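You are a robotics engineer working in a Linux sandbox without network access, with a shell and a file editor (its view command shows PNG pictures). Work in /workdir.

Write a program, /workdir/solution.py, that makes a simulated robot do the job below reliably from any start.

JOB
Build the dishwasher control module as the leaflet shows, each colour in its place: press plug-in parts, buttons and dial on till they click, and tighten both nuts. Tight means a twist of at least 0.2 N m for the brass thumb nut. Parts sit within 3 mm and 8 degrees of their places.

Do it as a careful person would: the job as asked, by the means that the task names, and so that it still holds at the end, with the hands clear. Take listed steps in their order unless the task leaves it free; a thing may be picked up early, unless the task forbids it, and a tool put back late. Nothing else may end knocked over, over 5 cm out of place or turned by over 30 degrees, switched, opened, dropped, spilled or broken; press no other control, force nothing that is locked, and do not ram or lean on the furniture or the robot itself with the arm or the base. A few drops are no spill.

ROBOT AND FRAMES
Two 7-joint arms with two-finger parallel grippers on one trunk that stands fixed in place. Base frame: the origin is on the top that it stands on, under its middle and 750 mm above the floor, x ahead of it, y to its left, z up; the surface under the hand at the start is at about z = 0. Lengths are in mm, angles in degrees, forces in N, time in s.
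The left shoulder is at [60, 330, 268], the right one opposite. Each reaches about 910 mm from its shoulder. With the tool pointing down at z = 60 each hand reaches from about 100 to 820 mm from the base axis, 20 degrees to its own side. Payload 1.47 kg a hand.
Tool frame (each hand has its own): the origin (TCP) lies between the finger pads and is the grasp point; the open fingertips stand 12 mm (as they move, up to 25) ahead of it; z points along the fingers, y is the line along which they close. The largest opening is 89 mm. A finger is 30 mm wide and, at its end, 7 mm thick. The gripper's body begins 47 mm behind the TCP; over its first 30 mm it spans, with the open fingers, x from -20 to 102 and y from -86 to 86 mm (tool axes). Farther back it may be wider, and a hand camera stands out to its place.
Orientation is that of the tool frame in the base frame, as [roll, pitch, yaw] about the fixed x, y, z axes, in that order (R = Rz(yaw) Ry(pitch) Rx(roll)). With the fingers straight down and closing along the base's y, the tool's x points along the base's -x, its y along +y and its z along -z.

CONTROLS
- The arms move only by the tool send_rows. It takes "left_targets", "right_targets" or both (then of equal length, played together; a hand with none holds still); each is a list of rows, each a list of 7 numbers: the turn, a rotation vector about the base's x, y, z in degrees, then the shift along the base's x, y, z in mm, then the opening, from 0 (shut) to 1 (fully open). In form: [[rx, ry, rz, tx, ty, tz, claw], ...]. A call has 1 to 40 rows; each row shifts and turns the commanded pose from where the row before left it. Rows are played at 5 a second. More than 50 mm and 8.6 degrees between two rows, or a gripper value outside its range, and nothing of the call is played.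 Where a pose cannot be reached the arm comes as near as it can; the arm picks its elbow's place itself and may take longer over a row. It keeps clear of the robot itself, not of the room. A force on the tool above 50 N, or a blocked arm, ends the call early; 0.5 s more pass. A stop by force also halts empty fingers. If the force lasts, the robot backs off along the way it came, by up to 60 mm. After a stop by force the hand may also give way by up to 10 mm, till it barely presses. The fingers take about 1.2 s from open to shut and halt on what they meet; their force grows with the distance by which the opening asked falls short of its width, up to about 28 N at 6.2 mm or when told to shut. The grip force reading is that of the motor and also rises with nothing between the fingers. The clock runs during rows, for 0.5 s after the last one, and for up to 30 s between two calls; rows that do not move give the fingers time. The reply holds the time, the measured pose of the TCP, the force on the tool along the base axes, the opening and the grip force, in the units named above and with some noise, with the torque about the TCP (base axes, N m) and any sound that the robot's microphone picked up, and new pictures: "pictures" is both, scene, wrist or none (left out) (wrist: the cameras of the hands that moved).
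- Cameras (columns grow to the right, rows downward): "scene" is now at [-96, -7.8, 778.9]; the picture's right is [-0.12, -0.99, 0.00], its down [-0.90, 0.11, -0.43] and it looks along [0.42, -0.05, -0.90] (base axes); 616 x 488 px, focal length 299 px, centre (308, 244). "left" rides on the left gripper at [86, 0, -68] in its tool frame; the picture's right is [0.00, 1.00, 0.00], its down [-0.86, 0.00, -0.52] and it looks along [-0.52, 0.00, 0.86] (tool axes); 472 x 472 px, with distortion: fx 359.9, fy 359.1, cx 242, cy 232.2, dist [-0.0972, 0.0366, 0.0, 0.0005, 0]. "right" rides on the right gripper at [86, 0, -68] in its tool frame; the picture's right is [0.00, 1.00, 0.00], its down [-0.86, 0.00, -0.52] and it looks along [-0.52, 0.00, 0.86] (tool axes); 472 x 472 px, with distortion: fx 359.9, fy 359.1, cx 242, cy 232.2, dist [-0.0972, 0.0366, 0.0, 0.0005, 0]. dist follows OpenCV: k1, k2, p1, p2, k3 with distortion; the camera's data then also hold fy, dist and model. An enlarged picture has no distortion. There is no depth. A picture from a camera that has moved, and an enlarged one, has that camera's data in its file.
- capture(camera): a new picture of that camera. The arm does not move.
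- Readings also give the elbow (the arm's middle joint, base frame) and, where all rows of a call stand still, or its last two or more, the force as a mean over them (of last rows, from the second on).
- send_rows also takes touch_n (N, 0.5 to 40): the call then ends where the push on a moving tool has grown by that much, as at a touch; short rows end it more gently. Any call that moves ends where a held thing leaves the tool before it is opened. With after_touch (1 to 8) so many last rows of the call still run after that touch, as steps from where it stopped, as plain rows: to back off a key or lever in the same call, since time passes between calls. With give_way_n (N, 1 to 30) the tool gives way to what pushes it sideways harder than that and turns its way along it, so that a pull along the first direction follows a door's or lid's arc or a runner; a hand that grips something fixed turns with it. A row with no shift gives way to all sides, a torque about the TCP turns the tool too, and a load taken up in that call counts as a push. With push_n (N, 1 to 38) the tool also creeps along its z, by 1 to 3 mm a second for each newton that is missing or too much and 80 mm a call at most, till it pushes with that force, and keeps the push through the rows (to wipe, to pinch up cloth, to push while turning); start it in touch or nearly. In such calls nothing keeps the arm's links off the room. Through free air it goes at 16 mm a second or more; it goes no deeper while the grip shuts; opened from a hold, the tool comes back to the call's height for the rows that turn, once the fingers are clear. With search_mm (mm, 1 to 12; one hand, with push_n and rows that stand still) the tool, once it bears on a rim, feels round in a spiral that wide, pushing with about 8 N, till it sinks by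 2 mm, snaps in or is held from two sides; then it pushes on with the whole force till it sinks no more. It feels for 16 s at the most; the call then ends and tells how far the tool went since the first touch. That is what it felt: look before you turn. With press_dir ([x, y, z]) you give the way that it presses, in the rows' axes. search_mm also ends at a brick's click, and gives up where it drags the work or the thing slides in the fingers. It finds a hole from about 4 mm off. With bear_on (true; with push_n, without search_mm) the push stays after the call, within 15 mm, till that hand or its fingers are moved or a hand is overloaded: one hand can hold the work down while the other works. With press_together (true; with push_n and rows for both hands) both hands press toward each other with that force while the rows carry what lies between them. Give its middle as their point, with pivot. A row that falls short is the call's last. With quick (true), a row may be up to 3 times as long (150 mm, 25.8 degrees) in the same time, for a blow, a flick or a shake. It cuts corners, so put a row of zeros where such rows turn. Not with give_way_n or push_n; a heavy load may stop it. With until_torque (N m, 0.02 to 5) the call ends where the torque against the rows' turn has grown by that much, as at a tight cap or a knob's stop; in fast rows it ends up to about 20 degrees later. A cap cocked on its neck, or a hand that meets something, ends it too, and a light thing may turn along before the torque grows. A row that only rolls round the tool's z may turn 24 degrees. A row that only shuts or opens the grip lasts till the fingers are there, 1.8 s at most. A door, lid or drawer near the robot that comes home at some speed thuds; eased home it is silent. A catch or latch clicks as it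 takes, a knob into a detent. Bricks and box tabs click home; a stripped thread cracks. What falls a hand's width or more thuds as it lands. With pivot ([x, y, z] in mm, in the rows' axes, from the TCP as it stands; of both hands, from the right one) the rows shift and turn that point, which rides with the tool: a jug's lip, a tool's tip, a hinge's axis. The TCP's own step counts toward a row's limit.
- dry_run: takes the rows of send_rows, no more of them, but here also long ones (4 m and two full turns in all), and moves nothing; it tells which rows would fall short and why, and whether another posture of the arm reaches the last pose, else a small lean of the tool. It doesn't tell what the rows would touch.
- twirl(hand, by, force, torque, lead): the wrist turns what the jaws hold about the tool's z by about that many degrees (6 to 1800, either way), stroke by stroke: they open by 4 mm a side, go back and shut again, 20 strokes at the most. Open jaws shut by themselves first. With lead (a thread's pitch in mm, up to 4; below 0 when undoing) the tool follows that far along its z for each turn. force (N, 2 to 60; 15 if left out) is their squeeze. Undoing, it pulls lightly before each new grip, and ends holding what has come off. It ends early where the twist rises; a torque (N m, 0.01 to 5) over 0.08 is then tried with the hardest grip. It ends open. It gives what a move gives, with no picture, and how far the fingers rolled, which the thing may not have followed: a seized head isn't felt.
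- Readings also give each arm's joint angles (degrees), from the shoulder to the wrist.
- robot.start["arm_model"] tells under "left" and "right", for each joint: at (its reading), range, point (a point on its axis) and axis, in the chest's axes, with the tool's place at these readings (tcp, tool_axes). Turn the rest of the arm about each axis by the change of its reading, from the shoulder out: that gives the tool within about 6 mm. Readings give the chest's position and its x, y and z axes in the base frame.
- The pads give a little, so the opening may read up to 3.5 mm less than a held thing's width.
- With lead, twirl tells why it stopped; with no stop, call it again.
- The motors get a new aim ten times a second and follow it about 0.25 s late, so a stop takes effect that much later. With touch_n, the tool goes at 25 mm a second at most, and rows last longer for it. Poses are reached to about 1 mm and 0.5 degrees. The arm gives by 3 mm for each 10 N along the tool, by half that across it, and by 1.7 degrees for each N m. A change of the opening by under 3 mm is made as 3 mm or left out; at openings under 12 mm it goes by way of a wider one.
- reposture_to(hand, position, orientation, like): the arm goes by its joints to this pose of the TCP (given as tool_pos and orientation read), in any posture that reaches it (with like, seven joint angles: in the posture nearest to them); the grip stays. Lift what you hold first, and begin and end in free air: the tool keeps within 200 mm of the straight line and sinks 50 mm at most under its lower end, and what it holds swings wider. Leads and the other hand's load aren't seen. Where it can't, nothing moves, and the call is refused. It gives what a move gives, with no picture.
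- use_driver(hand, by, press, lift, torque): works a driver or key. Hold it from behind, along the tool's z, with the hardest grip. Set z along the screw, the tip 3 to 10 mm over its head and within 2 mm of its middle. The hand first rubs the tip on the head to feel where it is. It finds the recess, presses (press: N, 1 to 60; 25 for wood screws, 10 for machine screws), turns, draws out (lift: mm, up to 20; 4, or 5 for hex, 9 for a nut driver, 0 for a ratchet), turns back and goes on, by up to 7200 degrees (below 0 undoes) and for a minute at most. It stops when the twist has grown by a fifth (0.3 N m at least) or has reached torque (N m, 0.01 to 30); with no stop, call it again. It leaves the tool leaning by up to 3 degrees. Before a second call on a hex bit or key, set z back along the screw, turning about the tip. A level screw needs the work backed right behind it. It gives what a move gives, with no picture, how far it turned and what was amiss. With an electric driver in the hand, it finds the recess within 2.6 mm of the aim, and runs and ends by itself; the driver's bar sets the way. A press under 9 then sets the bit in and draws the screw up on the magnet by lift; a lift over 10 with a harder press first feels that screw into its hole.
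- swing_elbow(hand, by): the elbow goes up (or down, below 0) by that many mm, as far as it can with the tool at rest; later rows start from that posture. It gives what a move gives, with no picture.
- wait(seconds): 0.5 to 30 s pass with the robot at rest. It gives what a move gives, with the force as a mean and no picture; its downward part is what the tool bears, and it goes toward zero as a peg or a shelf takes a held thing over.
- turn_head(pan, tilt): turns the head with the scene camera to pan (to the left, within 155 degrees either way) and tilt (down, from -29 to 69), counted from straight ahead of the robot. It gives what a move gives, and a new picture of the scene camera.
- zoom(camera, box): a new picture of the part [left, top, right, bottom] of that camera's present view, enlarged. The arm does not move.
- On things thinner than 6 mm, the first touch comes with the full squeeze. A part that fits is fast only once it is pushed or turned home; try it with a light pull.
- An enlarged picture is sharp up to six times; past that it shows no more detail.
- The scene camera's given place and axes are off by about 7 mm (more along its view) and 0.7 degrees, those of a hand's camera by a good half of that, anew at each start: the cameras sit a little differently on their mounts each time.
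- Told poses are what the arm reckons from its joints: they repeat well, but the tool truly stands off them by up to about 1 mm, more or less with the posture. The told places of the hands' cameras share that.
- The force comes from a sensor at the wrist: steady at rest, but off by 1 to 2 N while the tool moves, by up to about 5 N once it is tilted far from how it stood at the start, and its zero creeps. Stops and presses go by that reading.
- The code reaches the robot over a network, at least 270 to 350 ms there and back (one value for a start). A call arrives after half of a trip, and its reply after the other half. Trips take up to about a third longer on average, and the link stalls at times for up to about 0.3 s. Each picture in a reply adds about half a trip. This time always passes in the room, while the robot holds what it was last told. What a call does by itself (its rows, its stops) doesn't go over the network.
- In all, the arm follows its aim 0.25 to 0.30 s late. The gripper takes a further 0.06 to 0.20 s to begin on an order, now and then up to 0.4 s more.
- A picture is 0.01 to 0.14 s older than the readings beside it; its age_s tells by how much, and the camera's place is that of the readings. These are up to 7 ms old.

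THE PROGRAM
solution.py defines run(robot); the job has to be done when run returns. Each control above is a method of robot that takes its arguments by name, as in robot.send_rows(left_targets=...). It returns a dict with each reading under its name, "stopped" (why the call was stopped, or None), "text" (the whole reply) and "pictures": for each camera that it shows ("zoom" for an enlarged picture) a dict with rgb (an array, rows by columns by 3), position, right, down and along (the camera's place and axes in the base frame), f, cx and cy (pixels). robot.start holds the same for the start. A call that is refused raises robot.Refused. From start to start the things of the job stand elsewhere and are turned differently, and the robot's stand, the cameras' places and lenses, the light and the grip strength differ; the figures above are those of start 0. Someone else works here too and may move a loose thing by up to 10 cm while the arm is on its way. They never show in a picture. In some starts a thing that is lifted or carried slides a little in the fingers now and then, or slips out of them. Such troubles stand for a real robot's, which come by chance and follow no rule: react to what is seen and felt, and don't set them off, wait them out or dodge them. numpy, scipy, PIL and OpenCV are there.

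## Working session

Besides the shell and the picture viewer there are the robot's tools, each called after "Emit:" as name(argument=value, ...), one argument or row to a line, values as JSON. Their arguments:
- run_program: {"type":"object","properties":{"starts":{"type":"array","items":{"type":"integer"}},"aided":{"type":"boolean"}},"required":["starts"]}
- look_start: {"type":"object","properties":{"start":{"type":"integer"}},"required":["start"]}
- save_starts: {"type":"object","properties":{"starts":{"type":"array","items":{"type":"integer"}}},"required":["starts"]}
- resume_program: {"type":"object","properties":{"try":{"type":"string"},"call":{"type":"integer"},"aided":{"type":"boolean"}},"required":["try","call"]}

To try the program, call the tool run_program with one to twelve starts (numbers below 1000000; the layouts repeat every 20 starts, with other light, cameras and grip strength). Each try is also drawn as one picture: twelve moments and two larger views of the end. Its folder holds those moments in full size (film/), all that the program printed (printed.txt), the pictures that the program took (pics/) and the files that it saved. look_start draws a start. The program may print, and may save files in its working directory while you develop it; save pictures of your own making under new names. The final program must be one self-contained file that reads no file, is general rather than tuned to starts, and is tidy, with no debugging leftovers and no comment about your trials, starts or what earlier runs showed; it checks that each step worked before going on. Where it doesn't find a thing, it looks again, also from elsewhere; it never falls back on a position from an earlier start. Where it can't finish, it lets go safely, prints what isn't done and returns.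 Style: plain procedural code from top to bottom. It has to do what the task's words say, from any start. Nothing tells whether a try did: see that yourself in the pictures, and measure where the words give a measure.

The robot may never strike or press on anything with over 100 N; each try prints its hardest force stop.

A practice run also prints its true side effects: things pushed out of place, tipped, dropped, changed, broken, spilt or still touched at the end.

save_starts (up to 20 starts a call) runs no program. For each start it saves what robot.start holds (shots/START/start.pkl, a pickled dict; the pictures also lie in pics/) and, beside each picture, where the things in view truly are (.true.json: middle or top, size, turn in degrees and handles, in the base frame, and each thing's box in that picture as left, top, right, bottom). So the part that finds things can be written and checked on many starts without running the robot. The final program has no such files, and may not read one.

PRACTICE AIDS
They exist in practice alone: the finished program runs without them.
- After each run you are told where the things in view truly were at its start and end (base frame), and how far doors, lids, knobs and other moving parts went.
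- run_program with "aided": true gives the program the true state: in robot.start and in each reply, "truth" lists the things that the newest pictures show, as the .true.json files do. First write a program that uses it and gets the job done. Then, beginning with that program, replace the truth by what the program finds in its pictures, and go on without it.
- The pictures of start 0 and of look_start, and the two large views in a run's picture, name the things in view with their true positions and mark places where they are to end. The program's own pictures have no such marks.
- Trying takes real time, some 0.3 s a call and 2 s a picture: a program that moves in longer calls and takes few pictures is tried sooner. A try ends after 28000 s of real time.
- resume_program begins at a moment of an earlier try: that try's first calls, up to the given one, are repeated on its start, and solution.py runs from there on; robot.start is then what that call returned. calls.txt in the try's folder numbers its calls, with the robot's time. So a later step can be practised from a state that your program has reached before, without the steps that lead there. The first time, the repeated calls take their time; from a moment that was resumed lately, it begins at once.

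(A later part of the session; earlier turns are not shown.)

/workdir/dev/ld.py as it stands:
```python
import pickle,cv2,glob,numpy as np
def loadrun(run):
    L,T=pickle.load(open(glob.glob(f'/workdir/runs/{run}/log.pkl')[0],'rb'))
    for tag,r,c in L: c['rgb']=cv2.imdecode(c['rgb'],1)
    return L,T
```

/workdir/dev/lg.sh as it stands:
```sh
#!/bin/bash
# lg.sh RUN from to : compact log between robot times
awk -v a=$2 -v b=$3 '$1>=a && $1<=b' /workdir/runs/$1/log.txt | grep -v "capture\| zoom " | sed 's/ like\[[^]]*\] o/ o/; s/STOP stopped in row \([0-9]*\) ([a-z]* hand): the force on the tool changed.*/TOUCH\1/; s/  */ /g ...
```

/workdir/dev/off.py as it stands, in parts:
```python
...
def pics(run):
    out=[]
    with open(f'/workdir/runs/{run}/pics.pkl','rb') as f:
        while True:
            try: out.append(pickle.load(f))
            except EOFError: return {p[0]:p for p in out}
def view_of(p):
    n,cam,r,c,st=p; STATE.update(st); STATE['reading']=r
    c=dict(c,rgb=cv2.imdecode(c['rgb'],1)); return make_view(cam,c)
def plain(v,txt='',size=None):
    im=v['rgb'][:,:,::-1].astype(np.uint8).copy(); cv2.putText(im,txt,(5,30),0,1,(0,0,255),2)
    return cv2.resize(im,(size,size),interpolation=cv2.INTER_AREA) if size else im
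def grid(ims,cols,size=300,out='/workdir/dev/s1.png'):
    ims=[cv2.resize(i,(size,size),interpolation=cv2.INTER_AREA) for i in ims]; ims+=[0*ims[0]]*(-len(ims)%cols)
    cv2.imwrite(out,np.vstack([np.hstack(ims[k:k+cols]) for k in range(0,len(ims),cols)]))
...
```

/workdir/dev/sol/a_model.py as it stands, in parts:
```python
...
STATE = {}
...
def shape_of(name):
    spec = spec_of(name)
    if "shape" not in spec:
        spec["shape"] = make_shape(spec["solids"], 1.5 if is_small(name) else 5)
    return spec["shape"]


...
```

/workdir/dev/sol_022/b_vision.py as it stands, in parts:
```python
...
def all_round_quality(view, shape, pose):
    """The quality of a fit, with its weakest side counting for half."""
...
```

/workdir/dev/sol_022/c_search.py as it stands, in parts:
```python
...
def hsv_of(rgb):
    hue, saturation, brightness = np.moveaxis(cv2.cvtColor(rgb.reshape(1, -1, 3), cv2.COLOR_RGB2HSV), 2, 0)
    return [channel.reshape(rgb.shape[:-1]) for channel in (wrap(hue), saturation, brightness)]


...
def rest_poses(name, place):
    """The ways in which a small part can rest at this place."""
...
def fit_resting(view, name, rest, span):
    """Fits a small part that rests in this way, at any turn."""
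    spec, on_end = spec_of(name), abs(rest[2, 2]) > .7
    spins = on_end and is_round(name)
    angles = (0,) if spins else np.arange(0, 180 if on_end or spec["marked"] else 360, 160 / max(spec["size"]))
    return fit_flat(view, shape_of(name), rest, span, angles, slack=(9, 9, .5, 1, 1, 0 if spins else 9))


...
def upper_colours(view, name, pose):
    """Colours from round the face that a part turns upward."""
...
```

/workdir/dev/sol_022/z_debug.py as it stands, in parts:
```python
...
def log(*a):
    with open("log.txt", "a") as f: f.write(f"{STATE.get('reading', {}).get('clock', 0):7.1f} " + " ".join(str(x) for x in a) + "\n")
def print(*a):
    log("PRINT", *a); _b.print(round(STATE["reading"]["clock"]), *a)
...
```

Emit:
run_program(
  starts=[41,45,46,48,50,52,58,59,62,63,71,75],
)

```text
start 41: the program ran to its end; ended at 1616 s after 822 calls; force stops 0; side effects: none; picture: runs/023_start41/film.png
truly, at the start (base frame, mm): control housing middle [258.0, -117.0, 30.0], turned -17.0 degrees; green circuit board middle [222.0, 297.0, 30.0], turned -89.0 degrees; control fascia middle [269.0, -463.0, 29.0], turned -93.0 degrees; plug-in relay middle [356.0, 473.0, 8.0], turned 46.0 degrees; plug-in relay middle [318.0, 352.0, 19.0], turned -89.0 degrees; plug-in relay middle [312.0, 288.0, 16.0], turned 79.0 degrees; round board fuse middle [321.0, 248.0, 17.0], turned -89.0 degrees; round board fuse middle [322.0, 196.0, 17.0], turned -89.0 degrees; timer display middle [365.0, 397.0, 19.0], turned -89.0 degrees; board buzzer middle [367.0, 331.0, 17.0], turned -89.0 degrees; white coding plug middle [370.0, 193.0, 17.0], turned -89.0 degrees; blue coding plug middle [349.0, 272.0, 14.0], turned 61.0 degrees; yellow coding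 plug middle [369.0, 237.0, 17.0], turned -89.0 degrees; green button cap middle [409.0, -299.0, 7.0], turned 47.0 degrees; control module leaflet middle [545.0, -52.0, 133.0], turned -92.0 degrees; relay parts board middle [276.0, 299.0, 6.0], turned -89.0 degrees
truly, at the end (base frame, mm): control housing middle [256.0, -118.0, 30.0], turned -16.0 degrees; green circuit board middle [257.0, -118.0, 40.0], turned -16.0 degrees; control fascia middle [256.0, -118.0, 45.0], turned -16.0 degrees; plug-in relay middle [199.0, -58.0, 33.0], turned 164.0 degrees; plug-in relay middle [265.0, -77.0, 33.0], turned 164.0 degrees; round board fuse middle [213.0, -106.0, 31.0], turned -134.0 degrees; round board fuse middle [184.0, -97.0, 31.0], turned -133.0 degrees; timer display middle [286.0, -170.0, 33.0], turned 164.0 degrees; board buzzer middle [303.0, -131.0, 31.0], turned -149.0 degrees; white coding plug middle [299.0, -87.0, 31.0], turned 163.0 degrees; blue coding plug middle [324.0, -94.0, 31.0], turned -16.0 degrees; yellow coding plug middle [349.0, -101.0, 31.0], turned -16.0 degrees; brass thumb nut middle [363.0, -138.0, 57.0], turned 62.0 degrees; brass thumb nut middle [155.0, -79.0, 57.0], turned 140.0 degrees; red button cap middle [213.0, -149.0, 57.0], turned -4.0 degrees; green button cap middle [240.0, -157.0, 57.0], turned -179.0 degrees
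298 Setback: the fingers didn't get hold of the relay
1616 The module is built.

start 45: the program ran to its end; ended at 3613 s after 2261 calls; force stops 0; side effects: none; picture: runs/023_start45/film.png
truly, at the start (base frame, mm): control housing middle [274.0, -156.0, 30.0], turned 171.0 degrees; green circuit board middle [236.0, 287.0, 30.0], turned -91.0 degrees; control fascia middle [259.0, -470.0, 29.0], turned -90.0 degrees; plug-in relay middle [350.0, 456.0, 8.0], turned 92.0 degrees; plug-in relay middle [328.0, 350.0, 16.0], turned 84.0 degrees; plug-in relay middle [354.0, 284.0, 16.0], turned 92.0 degrees; round board fuse middle [330.0, 216.0, 14.0], turned 106.0 degrees; round board fuse middle [333.0, 183.0, 17.0], turned -91.0 degrees; timer display middle [383.0, 382.0, 19.0], turned -91.0 degrees; board buzzer middle [400.0, 328.0, 17.0], turned 36.0 degrees; white coding plug middle [381.0, 178.0, 17.0], turned -91.0 degrees; blue coding plug middle [382.0, 266.0, 17.0], turned -91.0 degrees; yellow coding plug middle [378.0, 209.0, 14.0], turned -85.0 degrees; brass thumb nut middle [404.0, -350.0, 16.0], turned -25.0 degrees; brass thumb nut middle [405.0, -436.0, 16.0], turned -90.0 degrees; control module leaflet middle [561.0, -55.0, 133.0], turned -90.0 degrees
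truly, at the end (base frame, mm): control housing middle [274.0, -156.0, 30.0], turned 171.0 degrees; green circuit board middle [274.0, -156.0, 40.0], turned 171.0 degrees; control fascia middle [274.0, -155.0, 45.0], turned 171.0 degrees; plug-in relay middle [305.0, -203.0, 33.0], turned 171.0 degrees; plug-in relay middle [339.0, -208.0, 33.0], turned 172.0 degrees; plug-in relay middle [272.0, -198.0, 33.0], turned 171.0 degrees; round board fuse middle [319.0, -163.0, 31.0], turned -178.0 degrees; round board fuse middle [349.0, -167.0, 31.0], turned -69.0 degrees; timer display middle [239.0, -108.0, 33.0], turned 171.0 degrees; board buzzer middle [227.0, -149.0, 31.0], turned -32.0 degrees; white coding plug middle [236.0, -193.0, 31.0], turned 171.0 degrees; blue coding plug middle [210.0, -189.0, 31.0], turned 172.0 degrees; yellow coding plug middle [185.0, -185.0, 31.0], turned -9.0 degrees; brass thumb nut middle [379.0, -182.0, 57.0], turned 123.0 degrees; brass thumb nut middle [166.0, -149.0, 57.0], turned 77.0 degrees; blue button cap middle [369.0, -128.0, 57.0], turned 2.0 degrees
truly, parts that move: spray bottle trigger turns from 0 (shut) to 20 (open) degrees: -0 at the start, -0 to -0 on the way, -0 at the end
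532 Setback: the relay slipped out of the fingers
1340 Setback: the display can't be reached
1599 Setback: the yellow plug isn't where it was
1718 Setback: the yellow plug isn't where it was
1945 Setback: the yellow plug wasn't found
2113 Setback: the yellow plug wasn't found
2336 Setback: the yellow plug wasn't found
2570 Setback: the yellow plug wasn't found
2738 Setback: the yellow plug wasn't found
3613 The module is built.

start 46: the program ran to its end; ended at 1545 s after 780 calls; force stops 0; side effects: none; picture: runs/023_start46/film.png
truly, at the start (base frame, mm): control housing middle [251.0, -55.0, 30.0], turned -18.0 degrees; green circuit board middle [251.0, 290.0, 30.0], turned -90.0 degrees; control fascia middle [260.0, -461.0, 29.0], turned -88.0 degrees; plug-in relay middle [386.0, 468.0, 8.0], turned 170.0 degrees; plug-in relay middle [349.0, 342.0, 19.0], turned -90.0 degrees; plug-in relay middle [349.0, 290.0, 19.0], turned -90.0 degrees; round board fuse middle [376.0, 256.0, 14.0], turned 5.0 degrees; round board fuse middle [367.0, 196.0, 14.0], turned 77.0 degrees; timer display middle [356.0, 402.0, 19.0], turned -147.0 degrees; board buzzer middle [397.0, 320.0, 17.0], turned -90.0 degrees; white coding plug middle [397.0, 182.0, 17.0], turned -90.0 degrees; blue coding plug middle [468.0, 289.0, 6.0], turned 95.0 degrees; yellow coding plug middle [397.0, 226.0, 17.0], turned -90.0 degrees; brass thumb nut middle [372.0, -252.0, 8.0], turned -78.0 degrees; control module leaflet middle [552.0, -65.0, 133.0], turned -93.0 degrees; relay parts board middle [305.0, 290.0, 6.0], turned -90.0 degrees
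truly, at the end (base frame, mm): control housing middle [250.0, -55.0, 30.0], turned -18.0 degrees; green circuit board middle [251.0, -56.0, 40.0], turned -18.0 degrees; control fascia middle [250.0, -55.0, 45.0], turned -18.0 degrees; timer display middle [278.0, -109.0, 33.0], turned 162.0 degrees; brass thumb nut middle [356.0, -78.0, 57.0], turned -73.0 degrees; brass thumb nut middle [150.0, -13.0, 57.0], turned -13.0 degrees; red button cap middle [206.0, -86.0, 57.0], turned 128.0 degrees; green button cap middle [232.0, -94.0, 57.0], turned -15.0 degrees; cycle dial middle [326.0, -124.0, 60.0], turned -16.0 degrees; fascia parts board middle [306.0, -460.0, 6.0], turned -88.0 degrees
truly, parts that move: pizza box left lid wing turns from 90 (shut) to 0 (open) degrees: 0 at the start, 0 to 0 on the way, 0 at the end; pizza box left side turns from 90 (shut) to 0 (open) degrees: 0 at the start, 0 to 0 on the way, 0 at the end
1545 The module is built.

start 48: the program ran to its end; ended at 1448 s after 767 calls; force stops 0; side effects: none; picture: runs/023_start48/film.png
truly, at the start (base frame, mm): control housing middle [273.0, -106.0, 30.0], turned -14.0 degrees; green circuit board middle [251.0, 290.0, 30.0], turned -90.0 degrees; control fascia middle [268.0, -472.0, 29.0], turned -98.0 degrees; plug-in relay middle [374.0, 414.0, 16.0], turned 1.0 degrees; plug-in relay middle [349.0, 342.0, 19.0], turned -90.0 degrees; plug-in relay middle [349.0, 290.0, 19.0], turned -90.0 degrees; round board fuse middle [349.0, 238.0, 17.0], turned -90.0 degrees; round board fuse middle [349.0, 186.0, 17.0], turned -90.0 degrees; timer display middle [374.0, 483.0, 11.0], turned -103.0 degrees; board buzzer middle [397.0, 320.0, 17.0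], turned -90.0 degrees; white coding plug middle [397.0, 182.0, 17.0], turned -90.0 degrees; blue coding plug middle [480.0, 266.0, 6.0], turned -169.0 degrees; yellow coding plug middle [397.0, 226.0, 17.0], turned -90.0 degrees; brass thumb nut middle [427.0, -263.0, 8.0], turned -24.0 degrees; brass thumb nut middle [385.0, -472.0, 16.0], turned -110.0 degrees; cycle dial middle [397.0, -590.0, 17.0], turned -98.0 degrees
truly, at the end (base frame, mm): control housing middle [273.0, -106.0, 30.0], turned -14.0 degrees; green circuit board middle [273.0, -107.0, 40.0], turned -14.0 degrees; control fascia middle [272.0, -106.0, 45.0], turned -14.0 degrees; timer display middle [304.0, -158.0, 33.0], turned 166.0 degrees; brass thumb nut middle [380.0, -123.0, 57.0], turned -75.0 degrees; brass thumb nut middle [171.0, -70.0, 57.0], turned 38.0 degrees; white button cap middle [203.0, -133.0, 57.0], turned -102.0 degrees; red button cap middle [230.0, -139.0, 57.0], turned -22.0 degrees; green button cap middle [257.0, -146.0, 57.0], turned -77.0 degrees; cycle dial middle [352.0, -170.0, 60.0], turned -37.0 degrees; fascia parts board middle [314.0, -478.0, 6.0], turned -98.0 degrees
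1448 The module is built.

start 50: the program ran to its end; ended at 1677 s after 831 calls; force stops 0; side effects: none; picture: runs/023_start50/film.png
truly, at the start (base frame, mm): control housing middle [257.0, -97.0, 30.0], turned 133.0 degrees; green circuit board middle [251.0, 290.0, 30.0], turned -90.0 degrees; control fascia middle [259.0, -455.0, 29.0], turned -90.0 degrees; plug-in relay middle [406.0, 396.0, 16.0], turned 110.0 degrees; plug-in relay middle [349.0, 342.0, 19.0], turned -90.0 degrees; plug-in relay middle [533.0, 291.0, 8.0], turned 78.0 degrees; round board fuse middle [361.0, 240.0, 14.0], turned -111.0 degrees; round board fuse middle [354.0, 175.0, 14.0], turned 78.0 degrees; timer display middle [333.0, 480.0, 11.0], turned 78.0 degrees; board buzzer middle [397.0, 320.0, 17.0], turned -90.0 degrees; white coding plug middle [401.0, 173.0, 14.0], turned -2.0 degrees; blue coding plug middle [471.0, 318.0, 6.0], turned 74.0 degrees; yellow coding plug middle [397.0, 226.0, 17.0], turned -90.0 degrees; green button cap middle [424.0, -298.0, 7.0], turned -77.0 degrees; cycle dial middle [408.0, -568.0, 17.0], turned -95.0 degrees; control module leaflet middle [591.0, -53.0, 133.0], turned -94.0 degrees
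truly, at the end (base frame, mm): control housing middle [257.0, -97.0, 30.0], turned 133.0 degrees; green circuit board middle [258.0, -97.0, 40.0], turned 133.0 degrees; control fascia middle [258.0, -97.0, 45.0], turned 133.0 degrees; plug-in relay middle [276.0, -178.0, 33.0], turned -47.0 degrees; plug-in relay middle [230.0, -128.0, 33.0], turned 133.0 degrees; timer display middle [260.0, -37.0, 33.0], turned 133.0 degrees; brass thumb nut middle [324.0, -183.0, 57.0], turned -101.0 degrees; brass thumb nut middle [176.0, -25.0, 57.0], turned -21.0 degrees; blue button cap middle [350.0, -134.0, 57.0], turned -17.0 degrees; white button cap middle [331.0, -113.0, 57.0], turned 81.0 degrees; red button cap middle [312.0, -93.0, 57.0], turned -32.0 degrees; green button cap middle [292.0, -72.0, 57.0], turned -49.0 degrees; cycle dial middle [225.0, -1.0, 60.0], turned 9.0 degrees; fascia parts board middle [305.0, -455.0, 6.0], turned -90.0 degrees
truly, parts that move: pizza box left lid wing turns from 90 (shut) to 0 (open) degrees: 0 at the start, 0 to 0 on the way, 0 at the end; pizza box left back ear turns from 90 (shut) to 0 (open) degrees: 0 at the start, 0 to 0 on the way, 0 at the end; pizza box left front ear turns from 90 (shut) to 0 (open) degrees: -0 at the start, -0 to -0 on the way, -0 at the end; pizza box left side turns from 90 (shut) to 0 (open) degrees: 0 at the start, 0 to 0 on the way, 0 at the end
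1677 The module is built.

start 52: the program ran to its end; ended at 1731 s after 901 calls; force stops 0; side effects: none; picture: runs/023_start52/film.png
truly, at the start (base frame, mm): control housing middle [221.0, -87.0, 30.0], turned 155.0 degrees; green circuit board middle [251.0, 290.0, 30.0], turned -90.0 degrees; control fascia middle [282.0, -467.0, 29.0], turned -91.0 degrees; plug-in relay middle [379.0, 480.0, 8.0], turned 139.0 degrees; plug-in relay middle [309.0, 510.0, 8.0], turned -162.0 degrees; plug-in relay middle [444.0, 308.0, 8.0], turned -169.0 degrees; round board fuse middle [349.0, 238.0, 17.0], turned -90.0 degrees; round board fuse middle [371.0, 211.0, 14.0], turned 161.0 degrees; timer display middle [306.0, 451.0, 11.0], turned -3.0 degrees; board buzzer middle [397.0, 320.0, 17.0], turned -90.0 degrees; white coding plug middle [393.0, 173.0, 14.0], turned 134.0 degrees; blue coding plug middle [509.0, 259.0, 6.0], turned -154.0 degrees; yellow coding plug middle [397.0, 226.0, 17.0], turned -90.0 degrees; brass thumb nut middle [430.0, -373.0, 16.0], turned -91.0 degrees; brass thumb nut middle [429.0, -435.0, 16.0], turned -91.0 degrees; blue button cap middle [387.0, -547.0, 15.0], turned -91.0 degrees
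truly, at the end (base frame, mm): control housing middle [221.0, -86.0, 30.0], turned 155.0 degrees; green circuit board middle [220.0, -86.0, 40.0], turned 155.0 degrees; control fascia middle [220.0, -86.0, 45.0], turned 155.0 degrees; plug-in relay middle [206.0, -125.0, 33.0], turned 155.0 degrees; plug-in relay middle [237.0, -140.0, 33.0], turned -26.0 degrees; plug-in relay middle [267.0, -154.0, 33.0], turned -25.0 degrees; round board fuse middle [289.0, -118.0, 31.0], turned -130.0 degrees; round board fuse middle [262.0, -105.0, 31.0], turned 140.0 degrees; timer display middle [200.0, -30.0, 33.0], turned 154.0 degrees; board buzzer middle [177.0, -65.0, 31.0], turned -144.0 degrees; white coding plug middle [174.0, -110.0, 31.0], turned -25.0 degrees; blue coding plug middle [150.0, -99.0, 31.0], turned -25.0 degrees; yellow coding plug middle [127.0, -88.0, 31.0], turned -25.0 degrees; brass thumb nut middle [119.0, -49.0, 57.0], turned -115.0 degrees; brass thumb nut middle [314.0, -142.0, 57.0], turned -60.0 degrees; blue button cap middle [320.0, -86.0, 57.0], turned -10.0 degrees
716 Setback: the fingers didn't get hold of the buzzer
915 Setback: the left hand found no way
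1731 The module is built.

start 58: the program ran to its end; ended at 1894 s after 976 calls; force stops 0; side effects: none; picture: runs/023_start58/film.png
truly, at the start (base frame, mm): control housing middle [283.0, -121.0, 30.0], turned 5.0 degrees; green circuit board middle [251.0, 290.0, 30.0], turned -90.0 degrees; control fascia middle [259.0, -455.0, 29.0], turned -90.0 degrees; plug-in relay middle [352.0, 466.0, 8.0], turned -90.0 degrees; plug-in relay middle [378.0, 504.0, 8.0], turned -173.0 degrees; plug-in relay middle [410.0, 276.0, 16.0], turned 64.0 degrees; round board fuse middle [349.0, 238.0, 17.0], turned -90.0 degrees; round board fuse middle [364.0, 211.0, 14.0], turned -155.0 degrees; timer display middle [306.0, 474.0, 11.0], turned 78.0 degrees; board buzzer middle [397.0, 320.0, 17.0], turned -90.0 degrees; white coding plug middle [375.0, 182.0, 14.0], turned -19.0 degrees; blue coding plug middle [521.0, 278.0, 6.0], turned 155.0 degrees; yellow coding plug middle [418.0, 240.0, 14.0], turned 7.0 degrees; white button cap middle [362.0, -274.0, 7.0], turned 116.0 degrees; green button cap middle [432.0, -247.0, 7.0], turned 33.0 degrees; control module leaflet middle [573.0, 2.0, 133.0], turned -96.0 degrees
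truly, at the end (base frame, mm): control housing middle [282.0, -121.0, 30.0], turned 5.0 degrees; green circuit board middle [283.0, -120.0, 40.0], turned 6.0 degrees; control fascia middle [281.0, -120.0, 45.0], turned 5.0 degrees; plug-in relay middle [274.0, -79.0, 33.0], turned 5.0 degrees; plug-in relay middle [241.0, -82.0, 33.0], turned -174.0 degrees; plug-in relay middle [207.0, -86.0, 33.0], turned -174.0 degrees; round board fuse middle [207.0, -128.0, 31.0], turned -144.0 degrees; round board fuse middle [237.0, -125.0, 31.0], turned 158.0 degrees; timer display middle [328.0, -158.0, 33.0], turned 6.0 degrees; board buzzer middle [330.0, -116.0, 31.0], turned -159.0 degrees; white coding plug middle [310.0, -75.0, 31.0], turned 6.0 degrees; blue coding plug middle [336.0, -73.0, 31.0], turned -175.0 degrees; yellow coding plug middle [362.0, -70.0, 31.0], turned -174.0 degrees; brass thumb nut middle [388.0, -100.0, 57.0], turned -16.0 degrees; white button cap middle [225.0, -168.0, 57.0], turned -134.0 degrees; red button cap middle [253.0, -166.0, 57.0], turned -96.0 degrees
truly, parts that move: pizza box left lid wing turns from 90 (shut) to 0 (open) degrees: 0 at the start, 0 to 0 on the way, 0 at the end; pizza box lid flap turns from 90 (shut) to 0 (open) degrees: 0 at the start, 0 to 0 on the way, 0 at the end; spray bottle trigger turns from 0 (shut) to 20 (open) degrees: -0 at the start, -0 to -0 on the way, -0 at the end
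576 Setback: the fingers didn't get hold of the relay
1894 The module is built.

start 59: the program ran to its end; ended at 1557 s after 800 calls; force stops 0; side effects: none; picture: runs/023_start59/film.png
truly, at the start (base frame, mm): control housing middle [233.0, -89.0, 30.0], turned 131.0 degrees; green circuit board middle [251.0, 290.0, 30.0], turned -90.0 degrees; control fascia middle [259.0, -455.0, 29.0], turned -90.0 degrees; plug-in relay middle [374.0, 482.0, 8.0], turned 134.0 degrees; plug-in relay middle [349.0, 342.0, 19.0], turned -90.0 degrees; plug-in relay middle [349.0, 290.0, 19.0], turned -90.0 degrees; round board fuse middle [368.0, 256.0, 14.0], turned -61.0 degrees; round board fuse middle [349.0, 186.0, 17.0], turned -90.0 degrees; timer display middle [397.0, 386.0, 19.0], turned -90.0 degrees; board buzzer middle [397.0, 320.0, 17.0], turned -90.0 degrees; white coding plug middle [397.0, 182.0, 17.0], turned -90.0 degrees; blue coding plug middle [466.0, 270.0, 6.0], turned 10.0 degrees; yellow coding plug middle [417.0, 212.0, 14.0], turned 8.0 degrees; brass thumb nut middle [408.0, -473.0, 16.0], turned 40.0 degrees; brass thumb nut middle [420.0, -292.0, 8.0], turned -4.0 degrees; blue button cap middle [355.0, -549.0, 15.0], turned -11.0 degrees
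truly, at the end (base frame, mm): control housing middle [233.0, -89.0, 30.0], turned 131.0 degrees; green circuit board middle [234.0, -88.0, 40.0], turned 131.0 degrees; control fascia middle [233.0, -88.0, 45.0], turned 131.0 degrees; plug-in relay middle [204.0, -119.0, 33.0], turned -49.0 degrees; timer display middle [238.0, -29.0, 33.0], turned 131.0 degrees; blue coding plug middle [164.0, -72.0, 31.0], turned 131.0 degrees; brass thumb nut middle [155.0, -13.0, 57.0], turned 111.0 degrees; brass thumb nut middle [296.0, -177.0, 57.0], turned 123.0 degrees; blue button cap middle [324.0, -129.0, 57.0], turned 59.0 degrees; white button cap middle [306.0, -108.0, 57.0], turned -109.0 degrees; red button cap middle [288.0, -87.0, 57.0], turned -20.0 degrees; green button cap middle [270.0, -66.0, 57.0], turned -89.0 degrees; cycle dial middle [206.0, 9.0, 60.0], turned -53.0 degrees; fascia parts board middle [305.0, -455.0, 6.0], turned -90.0 degrees
737 Setback: the left hand found no way
1556 The module is built.

start 62: the program ran to its end; ended at 1989 s after 1112 calls; force stops 0; side effects: none; picture: runs/023_start62/film.png
truly, at the start (base frame, mm): control housing middle [247.0, -158.0, 30.0], turned -175.0 degrees; green circuit board middle [251.0, 290.0, 30.0], turned -90.0 degrees; control fascia middle [274.0, -471.0, 29.0], turned -93.0 degrees; plug-in relay middle [349.0, 394.0, 19.0], turned -90.0 degrees; plug-in relay middle [397.0, 359.0, 16.0], turned -48.0 degrees; plug-in relay middle [356.0, 282.0, 16.0], turned -155.0 degrees; round board fuse middle [349.0, 238.0, 17.0], turned -90.0 degrees; round board fuse middle [365.0, 173.0, 14.0], turned 161.0 degrees; timer display middle [321.0, 477.0, 11.0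], turned -83.0 degrees; board buzzer middle [397.0, 320.0, 17.0], turned -90.0 degrees; white coding plug middle [397.0, 182.0, 17.0], turned -90.0 degrees; blue coding plug middle [475.0, 312.0, 6.0], turned 163.0 degrees; yellow coding plug middle [397.0, 226.0, 17.0], turned -90.0 degrees; brass thumb nut middle [425.0, -432.0, 16.0], turned 85.0 degrees; brass thumb nut middle [426.0, -479.0, 16.0], turned 0.0 degrees; blue button cap middle [375.0, -556.0, 15.0], turned -93.0 degrees
truly, at the end (base frame, mm): control housing middle [268.0, -136.0, 30.0], turned -176.0 degrees; green circuit board middle [269.0, -136.0, 40.0], turned -177.0 degrees; control fascia middle [269.0, -135.0, 45.0], turned -176.0 degrees; timer display middle [224.0, -96.0, 33.0], turned -177.0 degrees; brass thumb nut middle [377.0, -139.0, 57.0], turned -58.0 degrees; brass thumb nut middle [161.0, -153.0, 57.0], turned 72.0 degrees; blue button cap middle [356.0, -88.0, 57.0], turned -15.0 degrees; white button cap middle [328.0, -90.0, 57.0], turned -65.0 degrees; red button cap middle [300.0, -92.0, 57.0], turned 41.0 degrees; green button cap middle [272.0, -93.0, 57.0], turned -103.0 degrees; cycle dial middle [175.0, -99.0, 60.0], turned 0.0 degrees; fascia parts board middle [320.0, -474.0, 6.0], turned -93.0 degrees; spray bottle trigger middle [528.0, -345.0, 225.0], turned to -0.0 degrees (shut 0.0, open 20.0)
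truly, parts that move: spray bottle trigger turns from 0 (shut) to 20 (open) degrees: -0 at the start, -0 to -0 on the way, -0 at the end
955 Setback: the fingers didn't get hold of the yellow plug
1102 Setback: the fascia slipped out of the fingers
1720 Setback: the left hand found no way
1877 Setback: the dial can't be reached
1989 The module is built.

start 63: the program ran to its end; ended at 2194 s after 1152 calls; force stops 0; side effects: none; picture: runs/023_start63/film.png
truly, at the start (base frame, mm): control housing middle [218.0, -85.0, 30.0], turned -93.0 degrees; green circuit board middle [251.0, 290.0, 30.0], turned -90.0 degrees; control fascia middle [259.0, -455.0, 29.0], turned -90.0 degrees; plug-in relay middle [314.0, 463.0, 8.0], turned 164.0 degrees; plug-in relay middle [349.0, 342.0, 19.0], turned -90.0 degrees; plug-in relay middle [477.0, 303.0, 8.0], turned -97.0 degrees; round board fuse middle [333.0, 252.0, 14.0], turned 28.0 degrees; round board fuse middle [371.0, 198.0, 14.0], turned 118.0 degrees; timer display middle [386.0, 381.0, 19.0], turned 83.0 degrees; board buzzer middle [397.0, 320.0, 17.0], turned -90.0 degrees; white coding plug middle [379.0, 173.0, 14.0], turned -178.0 degrees; yellow coding plug middle [346.0, 171.0, 14.0], turned -162.0 degrees; brass thumb nut middle [428.0, -231.0, 8.0], turned 119.0 degrees; cycle dial middle [403.0, -555.0, 17.0], turned -90.0 degrees; relay parts board middle [305.0, 290.0, 6.0], turned -90.0 degrees; dish sponge middle [560.0, 250.0, 16.0]
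truly, at the end (base frame, mm): control housing middle [218.0, -85.0, 30.0], turned -93.0 degrees; green circuit board middle [218.0, -84.0, 40.0], turned -93.0 degrees; control fascia middle [218.0, -84.0, 45.0], turned -93.0 degrees; plug-in relay middle [262.0, -48.0, 33.0], turned 87.0 degrees; plug-in relay middle [264.0, -14.0, 33.0], turned -93.0 degrees; plug-in relay middle [261.0, -82.0, 33.0], turned -93.0 degrees; round board fuse middle [222.0, -8.0, 31.0], turned -86.0 degrees; round board fuse middle [221.0, -38.0, 31.0], turned 114.0 degrees; timer display middle [174.0, -124.0, 33.0], turned -92.0 degrees; board buzzer middle [216.0, -132.0, 31.0], turned -152.0 degrees; white coding plug middle [259.0, -118.0, 31.0], turned -94.0 degrees; blue coding plug middle [257.0, -144.0, 31.0], turned -93.0 degrees; yellow coding plug middle [256.0, -170.0, 31.0], turned -93.0 degrees; brass thumb nut middle [223.0, -193.0, 57.0], turned 79.0 degrees; brass thumb nut middle [234.0, 23.0, 57.0], turned -31.0 degrees; blue button cap middle [181.0, 8.0, 57.0], turned -89.0 degrees
truly, parts that move: pizza box left lid wing turns from 90 (shut) to 0 (open) degrees: 0 at the start, 0 to 0 on the way, 0 at the end; pizza box left front ear turns from 90 (shut) to 0 (open) degrees: -0 at the start, -0 to -0 on the way, -0 at the end; pizza box left side turns from 90 (shut) to 0 (open) degrees: 0 at the start, 0 to 0 on the way, 0 at the end; spray bottle trigger turns from 0 (shut) to 20 (open) degrees: -0 at the start, -0 to -0 on the way, -0 at the end
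439 Setback: the fingers didn't get hold of the relay
609 Setback: the fuse slipped out of the fingers
735 Setback: the fuse slipped out of the fingers
992 Setback: the buzzer isn't where it was
1254 Setback: the left hand didn't get where it was sent
1278 Setback: the left hand didn't get where it was sent
1302 Setback: the left hand didn't get where it was sent
2194 The module is built.

start 71: the program ran to its end; ended at 1890 s after 997 calls; force stops 0; side effects: none; picture: runs/023_start71/film.png
truly, at the start (base frame, mm): control housing middle [245.0, -110.0, 30.0], turned -5.0 degrees; green circuit board middle [251.0, 290.0, 30.0], turned -90.0 degrees; control fascia middle [274.0, -449.0, 29.0], turned -90.0 degrees; plug-in relay middle [416.0, 481.0, 8.0], turned -10.0 degrees; plug-in relay middle [341.0, 336.0, 16.0], turned -27.0 degrees; plug-in relay middle [404.0, 284.0, 16.0], turned -1.0 degrees; round board fuse middle [349.0, 215.0, 14.0], turned 96.0 degrees; round board fuse middle [349.0, 186.0, 17.0], turned -90.0 degrees; timer display middle [397.0, 386.0, 19.0], turned -90.0 degrees; board buzzer middle [397.0, 320.0, 17.0], turned -90.0 degrees; white coding plug middle [397.0, 182.0, 17.0], turned -90.0 degrees; blue coding plug middle [492.0, 261.0, 6.0], turned 23.0 degrees; yellow coding plug middle [414.0, 227.0, 14.0], turned -157.0 degrees; brass thumb nut middle [372.0, -270.0, 8.0], turned -76.0 degrees; brass thumb nut middle [433.0, -449.0, 16.0], turned 149.0 degrees; red button cap middle [276.0, -655.0, 7.0], turned -87.0 degrees
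truly, at the end (base frame, mm): control housing middle [245.0, -110.0, 30.0], turned -5.0 degrees; green circuit board middle [244.0, -110.0, 40.0], turned -6.0 degrees; control fascia middle [245.0, -110.0, 45.0], turned -5.0 degrees; plug-in relay middle [177.0, -61.0, 33.0], turned -6.0 degrees; plug-in relay middle [210.0, -64.0, 33.0], turned -6.0 degrees; plug-in relay middle [244.0, -68.0, 33.0], turned 175.0 degrees; round board fuse middle [198.0, -105.0, 31.0], turned 37.0 degrees; round board fuse middle [169.0, -102.0, 31.0], turned -141.0 degrees; timer display middle [282.0, -156.0, 33.0], turned 174.0 degrees; board buzzer middle [292.0, -115.0, 31.0], turned 64.0 degrees; white coding plug middle [280.0, -71.0, 31.0], turned 175.0 degrees; blue coding plug middle [306.0, -74.0, 31.0], turned 174.0 degrees; yellow coding plug middle [332.0, -76.0, 31.0], turned -5.0 degrees; brass thumb nut middle [353.0, -110.0, 57.0], turned 82.0 degrees; green button cap middle [234.0, -151.0, 57.0], turned 107.0 degrees; cycle dial middle [332.0, -161.0, 60.0], turned -20.0 degrees
truly, parts that move: spray bottle trigger turns from 0 (shut) to 20 (open) degrees: -0 at the start, -0 to -0 on the way, -0 at the end
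374 Setback: the fingers didn't get hold of the relay
722 Setback: the buzzer slipped out of the fingers
1890 The module is built.

start 75: the program ran to its end; ended at 3756 s after 2524 calls; force stops 0; side effects: none; picture: runs/023_start75/film.png
truly, at the start (base frame, mm): control housing middle [200.0, -141.0, 30.0], turned -170.0 degrees; green circuit board middle [201.0, 240.0, 30.0], turned -90.0 degrees; control fascia middle [209.0, -505.0, 29.0], turned -90.0 degrees; plug-in relay middle [299.0, 240.0, 19.0], turned -90.0 degrees; round board fuse middle [335.0, 202.0, 14.0], turned 178.0 degrees; timer display middle [347.0, 336.0, 19.0], turned -90.0 degrees; board buzzer middle [347.0, 270.0, 17.0], turned -90.0 degrees; white coding plug middle [319.0, 163.0, 14.0], turned -173.0 degrees; blue coding plug middle [421.0, 257.0, 6.0], turned 83.0 degrees; yellow coding plug middle [347.0, 176.0, 17.0], turned -90.0 degrees; brass thumb nut middle [353.0, -286.0, 8.0], turned 36.0 degrees; blue button cap middle [411.0, -540.0, 9.0], turned 82.0 degrees; red button cap middle [310.0, -630.0, 15.0], turned -84.0 degrees; green button cap middle [331.0, -338.0, 7.0], turned 34.0 degrees; cycle dial middle [353.0, -605.0, 17.0], turned -90.0 degrees; control module leaflet middle [524.0, -106.0, 133.0], turned -83.0 degrees
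truly, at the end (base frame, mm): control housing middle [216.0, -109.0, 30.0], turned 177.0 degrees; green circuit board middle [217.0, -109.0, 40.0], turned 177.0 degrees; control fascia middle [209.0, -505.0, 29.0], turned -90.0 degrees; plug-in relay middle [219.0, -151.0, 33.0], turned 177.0 degrees; plug-in relay middle [253.0, -153.0, 33.0], turned -2.0 degrees; plug-in relay middle [287.0, -154.0, 33.0], turned 177.0 degrees; round board fuse middle [293.0, -113.0, 31.0], turned -138.0 degrees; round board fuse middle [263.0, -111.0, 31.0], turned 41.0 degrees; timer display middle [177.0, -65.0, 33.0], turned 177.0 degrees; board buzzer middle [169.0, -107.0, 31.0], turned -123.0 degrees; white coding plug middle [183.0, -149.0, 31.0], turned 179.0 degrees; blue coding plug middle [157.0, -148.0, 31.0], turned 178.0 degrees; yellow coding plug middle [290.0, 41.0, 9.0], turned -150.0 degrees; brass thumb nut middle [353.0, -286.0, 8.0], turned 36.0 degrees; brass thumb nut middle [363.0, -431.0, 16.0], turned -178.0 degrees; blue button cap middle [411.0, -540.0, 9.0], turned 82.0 degrees
truly, parts that move: spray bottle trigger turns from 0 (shut) to 20 (open) degrees: -0 at the start, -0 to -0 on the way, -0 at the end
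309 Setback: the board didn't go down over the studs
418 Setback: the left hand didn't get where it was sent
575 Setback: the left hand didn't get where it was sent
713 Setback: the board slipped out of the fingers
906 Setback: the relay slipped out of the fingers
1924 Setback: the right hand didn't get where it was sent
2034 Setback: the yellow plug isn't where it was
2191 Setback: the yellow plug wasn't found
2362 Setback: the yellow plug wasn't found
2579 Setback: the yellow plug wasn't found
2751 Setback: the yellow plug wasn't found
2840 Setback: the yellow plug isn't where it was
3027 Setback: the yellow plug wasn't found
3202 Setback: the yellow plug wasn't found
3386 Setback: the yellow plug wasn't found
3583 Setback: the yellow plug wasn't found
3755 Setback: the yellow plug wasn't found
```

```bash
cd /workdir; dev/lg.sh 023_start75 1880 2200 165 | grep -v "repo 0\| send 1 " | cut -c1-165 | head -70
```

```text
 1881.2 seated_tool [ 155.8 -154.6 55.3] az179 t0.4
 1882.9 #826 r send 4 [ 156.1 -154.9 87.2] az179 t0.3 F[-0.2, -0.4, 0.1] o 12.0 
 1882.9 check_hold blue plug q0.68 [-0.4 0.2 -0. 0. 0. -0. ] slid q0.53 [ 0.8 0.3 2. 0. 0. -0. ]
 1882.9 check_seat blue plug q0.63 [-0.5 -1.4 0.6]
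 1882.9 seated_tool [ 155.9 -153.4 55.3] az179 t0.4
 1885.1 #828 r send 3 [ 155.3 -153.8 68.7] az179 t0.7 F[-0.3, -0.5, 0.0] o 12.0 
 1886.6 #829 r send 3 {touch_n: 3} [ 156.1 -152.9 64.6] az179 t0.3 F[-0.4, -0.3, 0.1] o 12.0 
 1889.1 #830 r send 16 {touch_n: 3} [ 156.1 -152.7 59.3] az179 t0.3 F[0.1, -0.6, 0.3] o 12.0 TOUCH8
 1891.9 #831 r send 2 {push_n: 14, search_mm: 3} [ 155.6 -153.4 55.4] az179 t0.4 F[0.1, -0.7, 1.1] o 12.0 snap STOP stopped in row 2 (right hand): it sank and bears 
 1894.0 #832 r send 6 {push_n: 1} [ 155.7 -153.2 55.4] az179 t0.5 F[-1.2, -1.5, 3.7] o 12.0 
 1895.5 add_to_unit DONE (blue plug, 58, 42, 22) clicked True
 1897.4 #834 r send 5 [ 155.7 -153.7 139.3] az179 t0.4 F[0.0, 0.0, 0.0] o 18.0 
 1897.4 == ROUND (yellow plug, 84, 42, 22)
 1897.4 dry ok
 1897.4 dry ok
 1897.4 plan_grip yellow plug cost 3.4 right fit gap5 [346.8 175. 41.3] az90 t0.0
 1901.4 identify [347. 175.] -> yellow plug q0.84 [348.1 175.7 17.3] yaw89.7 lean0.6
 1901.4 plan_grip yellow plug cost 1.2 right fit gap5 [348.1 175.7 41.6] az90 t0.0
 1905.3 #838 r send 4 [348.1 175.8 73.6] az90 t-0.1 F[-0.6, 0.0, -0.1] o 22.0 
 1907.6 #839 r send 7 {touch_n: 4} [348.4 175.8 48. ] az90 t-0.1 F[-0.4, -0.4, 0.1] o 22.0 
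 1909.3 #840 r send 4 {touch_n: 4} [348.4 176.4 42.3] az90 t0.3 F[-0.4, -0.3, -0.7] o 22.0 
 1912.7 #842 r send 4 {touch_n: 9} [348.5 175.9 51.8] az90 t0.3 F[-0.3, 0.0, -0.3] o 12.0 
 1914.6 #843 r send 5 [348.5 176.1 127.3] az90 t0.3 F[-0.3, -0.1, 0.1] o 12.0 
 1914.6 dry ok
 1914.6 dry ok
 1918.5 seated_tool [ 130.8 -153.1 55.9] az-1 t0.6
 1920.8 #845 r send 4 [ 130.4 -153. 88. ] az-1 t0.6 F[-0.5, 0.0, -0.1] o 12.0 
 1920.8 check_hold yellow plug q0.61 [-0.6 -0. -0. -0. 0. 0. ] slid q0.46 [ 1. 0.2 2. 0. -0. -0. ]
 1920.8 check_seat yellow plug q0.61 [1.1 0.4 0. ]
 1920.8 seated_tool [ 130.4 -153.6 55.9] az-1 t0.6
 1922.6 #847 r send 3 [ 130.4 -152.9 81.9] az-1 t0.6 F[-0.2, -0.2, -0.1] o 12.0 
 1924.3 #848 r send 4 [ 130.6 -153. 133. ] az-1 t0.7 F[-0.3, -0.1, -0.2] o 12.0 
 1924.3 PRINT Setback: the right hand didnt get where it was sent
 1924.3 == ROUND (yellow plug, 84, 42, 22)
 1924.3 plan_setting_down cost 4.0 [291.1 40.6 39.9] az30 t0.0
 1928.7 #850 r send 4 [289.8 40. 69.9] az30 t0.1 F[-0.4, -0.2, 0.2] o 12.0 
 1931.4 #851 r send 9 {touch_n: 4} [291.9 41. 40.2] az30 t0.1 F[-0.3, -0.4, -0.2] o 12.0 
 1934.3 #852 r send 14 {touch_n: 2} [291.3 41.4 34.2] az30 t-0.4 F[-0.1, -0.2, 0.7] o 12.0 TOUCH10
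 1937.7 #854 r send 5 [291. 41.3 118.7] az30 t-0.3 F[-0.1, -0.2, 0.0] o 22.0 
 1940.4 #855 r send 7 [291. 40.6 260.7] az30 t-0.2 F[0.0, 0.0, 0.1] o 22.0 
 1945.0 dry ok
 1945.0 dry ok
 1951.2 measure_unit [ 213.3 -113.7 0. ] yaw178.8 lean0.0
 1957.4 #864 l send 4 [ 213.3 -114.2 85. ] az269 t0.2 F[-0.8, 0.3, 0.1] o 42.0 
 1959.7 #865 l send 7 {touch_n: 4} [ 213.7 -113.3 59.4] az269 t-0.1 F[-0.8, 0.3, 0.2] o 42.0 
 1961.4 #866 l send 4 {touch_n: 4} [ 213.4 -113.3 51.7] az269 t0.2 F[-0.9, 0.2, 0.2] o 42.0 
 1965.3 #868 l send 7 {touch_n: 28} [ 217. -109.3 53.4] az265 t0.4 F[-7.4, -6.7, -0.4] Tz1.0 o 34.8 
 1968.9 #870 l send 5 [ 221.6 -105.4 138.6] az264 t-0.1 F[-1.0, 0.2, 0.0] o 42.0 
 1968.9 slide_unit goal [ 221.8 -105.4 -0. ] yaw173.8 lean0.0 now [ 216.6 -109.6 0. ] yaw175.1 lean0.0
 1968.9 == ROUND (yellow plug, 84, 42, 22)
 2015.1 surety unit 0.24 0.24 [ 206.8 -505.2 6.6] yaw-89.6 lean0.0
 2015.1 surety unit 0.56 0.56 [ 218. -110.4 0.4] yaw177.7 lean0.0
 2015.1 find_large unit [ 218. -110.4 0.4] yaw177.7 lean0.0
 2015.1 surety fascia 0.66 0.66 [ 208. -507.1 9.4] yaw-89.7 lean0.0
 2015.1 surety fascia 0.43 0.31 [ 218.2 -121.8 -4.7] yaw177.5 lean0.0
 2015.1 find_large fascia [ 208. -507.1 9.4] yaw-89.7 lean0.0
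 2015.1 take_stock missing [] doubtful []
 2015.1 dry ok
 2015.1 dry ok
 2015.1 plan_grip yellow plug cost 1.9 left fit gap5 [290.1 40.7 33.3] az210 t0.0
 2033.5 identify [290. 41.] -> None
 2033.5 PRINT Setback: the yellow plug isnt where it was
 2033.5 == ROUND (yellow plug, 84, 42, 22)
 2036.5 #902 l send 5 [290.3 41. 199.8] az210 t0.1 F[-1.1, -0.1, 0.1] o 88.8 
 2079.4 surety unit 0.19 0.19 [ 201. -506.6 -0.6] yaw-89.6 lean0.0
 2079.4 surety unit 0.59 0.59 [ 215.4 -110. 0.4] yaw177.2 lean0.0
 2079.4 surety unit 0.15 0.15 [749.4 314.1 2.5] yaw90.7 lean0.0
 2079.4 find_large unit [ 215.4 -110. 0.4] yaw177.2 lean0.0
 2079.4 surety fascia 0.58 0.53 [ 209.5 -504.3 10.2] yaw-89.8 lean0.0
 2079.4 surety fascia 0.23 0.23 [432.8 613.5 2.6] yaw-0.3 lean0.0
```

```bash
cd /workdir; dev/lg.sh 023_start45 1570 1960 165 | grep -v "repo 0\| send 1 \|-> None" | cut -c1-165 | head -70
```

```text
 1573.1 #827 l send 4 [365.3 208.2 67.7] az186 t-10.1 F[-0.7, 0.7, 0.6] o 24.0 
 1575.1 #828 l send 6 {touch_n: 4} [365.7 207.9 43.2] az185 t-10.1 F[-0.7, 0.7, 0.5] o 24.0 
 1577.0 #829 l send 4 {touch_n: 4} [366.5 208. 37.3] az186 t-10.1 F[-0.4, 0.9, 0.5] o 24.0 
 1580.3 #831 l send 4 {touch_n: 9} [366.6 208.3 46.5] az186 t-10.1 F[-0.7, 0.8, 0.4] o 13.9 
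 1582.2 #832 l send 5 [366.5 207.7 122.4] az186 t-9.7 F[-0.4, 0.7, 0.3] o 13.9 
 1582.2 plan_setting_down cost 4.3 [299.7 26.8 32.7] az240 t66.0
 1587.0 #834 l send 4 [299.2 26.8 61.8] az240 t66.0 F[0.5, 1.4, -2.8] Tz0.07 o 13.9 
 1589.7 #835 l send 9 {touch_n: 4} [300. 26.5 33.5] az240 t66.0 F[0.6, 1.8, -2.8] Tz0.08 o 13.9 
 1592.4 #836 l send 14 {touch_n: 2} [300.1 26.5 26.7] az240 t66.0 F[0.7, 2.0, -2.1] Tz0.09 o 13.9 TOUCH9
 1595.5 #838 l send 5 [300. 26.6 111.5] az240 t66.0 F[0.7, 1.8, -2.8] Tz0.06 o 24.0 
 1595.5 == ROUND (yellow plug, 84, 42, 22)
 1595.5 dry ok
 1595.5 dry ok
 1595.5 plan_grip yellow plug cost 1.8 left fit gap5 [290.5 9.7 33.3] az150 t0.0
 1598.9 PRINT Setback: the yellow plug isnt where it was
 1598.9 == ROUND (yellow plug, 84, 42, 22)
 1601.5 #841 l send 3 [290.2 9.5 149.6] az150 t0.1 F[0.0, 0.8, -0.1] o 24.0 
 1646.4 surety unit 0.64 0.64 [ 274.4 -155.7 -0.2] yaw171.3 lean0.0
 1646.4 surety unit 0.25 0.25 [ 258. -469.5 5.9] yaw-89.9 lean0.0
 1646.4 find_large unit [ 274.4 -155.7 -0.2] yaw171.3 lean0.0
 1646.4 surety fascia 0.78 0.78 [ 258.6 -469.7 8. ] yaw-90.1 lean0.0
 1646.4 surety fascia 0.63 0.41 [ 278.9 -156.6 0.2] yaw171.3 lean0.0
 1646.4 surety fascia 0.68 0.10 [ 789.1 -568.1 2.5] yaw90.1 lean0.0
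 1646.4 find_large fascia [ 258.6 -469.7 8. ] yaw-90.1 lean0.0
 1664.1 identify [638 106] -> dial q0.58 [645.1 117.7 17.8] yaw75.4 lean111.3
 1703.2 identify [ 418 -370] -> nut q0.57 [ 429.3 -357.6 21.3] yaw90.5 lean93.9
 1713.9 identify [282 12] -> yellow plug q0.78 [291.4 13. 9. ] yaw148.9 lean0.4
 1713.9 take_stock missing [] doubtful []
 1713.9 dry ok
 1713.9 dry ok
 1713.9 plan_grip yellow plug cost 0.9 left fit gap5 [291.4 13. 33.3] az-31 t0.0
 1717.7 PRINT Setback: the yellow plug isnt where it was
 1717.7 == ROUND (yellow plug, 84, 42, 22)
 1720.7 #909 l send 5 [291.3 13.1 200. ] az-31 t0.1 F[-0.1, 0.8, 0.0] o 88.3 
 1761.1 surety unit 0.23 0.23 [ 263.2 -475.7 1.7] yaw-89.9 lean0.0
 1761.1 surety unit 0.66 0.66 [ 274. -155.6 1.2] yaw171.3 lean0.0
 1761.1 find_large unit [ 274. -155.6 1.2] yaw171.3 lean0.0
 1761.1 surety fascia 0.82 0.82 [ 258.6 -469.8 8.3] yaw-90.2 lean0.0
 1761.1 surety fascia 0.65 0.45 [ 275.2 -156.3 4.7] yaw171.3 lean0.0
 1761.1 find_large fascia [ 258.6 -469.8 8.3] yaw-90.2 lean0.0
 1778.3 identify [580 162] -> white cap q0.57 [577.2 162.2 9. ] yaw5.2 lean88.1
 1778.3 identify [558 154] -> white cap q0.51 [566.3 161.2 8.9] yaw5.3 lean92.1
 1778.3 identify [534 138] -> white cap q0.61 [540.6 144.1 12.1] yaw84.3 lean72.3
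 1778.3 identify [556 160] -> white cap q0.49 [564. 161.1 8.9] yaw5.2 lean92.1
 1778.3 identify [558 170] -> white cap q0.52 [566.3 161.2 8.9] yaw5.3 lean92.1
 1802.4 identify [ 406 -354] -> nut q0.59 [ 404.3 -349.5 15.6] yaw-0.0 lean0.5
 1802.4 identify [ 406 -430] -> nut q0.63 [ 405.3 -435.9 15.5] yaw0.0 lean0.3
 1806.3 identify [ 406 -592] -> dial q0.70 [ 404.3 -589.7 17.4] yaw0.0 lean0.6
 1815.2 identify [552 164] -> white cap q0.57 [565.4 161. 9.5] yaw6.1 lean86.6
 1815.2 identify [568 128] -> white cap q0.45 [569.3 129.4 10.3] yaw171.3 lean93.0
 1841.8 identify [306 -74] -> dial q0.49 [295.6 -87. 14.6] yaw170.1 lean87.1
 1886.9 identify [598 166] -> white cap q0.50 [590.2 163.5 9. ] yaw4.8 lean91.5
 1944.6 take_stock missing [yellow plug] doubtful [(white cap, array([569.3, 129.4, 10.3])), (white cap, array([590.2, 163.5, 9. ]))]
 1944.6 PRINT Setback: the yellow plug wasnt found
 1944.6 == ROUND (yellow plug, 84, 42, 22)
```

```bash
cd /workdir; cat > /tmp/t2.py <<'EOF'
exec(open('/workdir/dev/off.py').read())
import re
ims=[]
for run in ('023_start45','023_start75'):
    P=pics(run); L=open(f'/workdir/runs/{run}/log.txt').read().split('\n')
    for i,l in enumerate(L):
        if "yellow plug isn't where it was" in l:
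            for j in range(i,0,-1):
                m=re.search(r'#(\d+) zoom',L[j])
                if m: n=int(m[1]); break
            v=view_of(P[n]); th=[t for t in STATE['things'] if t['name']=='yellow plug'][0]
            pose=fit_resting(v,'plug',rest_poses('plug',th['pose'][:3,3])[0],9)[1]
            c=upper_colours(v,'plug',pose); h,s,b=hsv_of(c)
            print(run,n,round(all_round_quality(v,shape_of('plug'),pose),2),np.percentile(h,[10,50,90]),np.percentile(s,[10,50,90]),np.percentile(b,[10,50,90]))
            ims.append(plain(v,f'{run[-2:]} {n}'))
grid(ims,4,300)
EOF
OMP_NUM_THREADS=1 python3 /tmp/t2.py
```

```text
023_start45 840 0.9 [43.25 43.83 44.44] [0.78 0.79 0.8 ] [194.43 198.68 202.16]
023_start45 908 0.9 [42.4  43.09 43.91] [0.7  0.71 0.73] [202.49 210.13 216.91]
023_start75 901 0.92 [42.94 43.76 44.21] [0.76 0.78 0.78] [165.56 170.   180.52]
023_start75 1467 0.92 [42.64 43.4  43.94] [0.74 0.75 0.76] [161.99 165.9  169.27]
```

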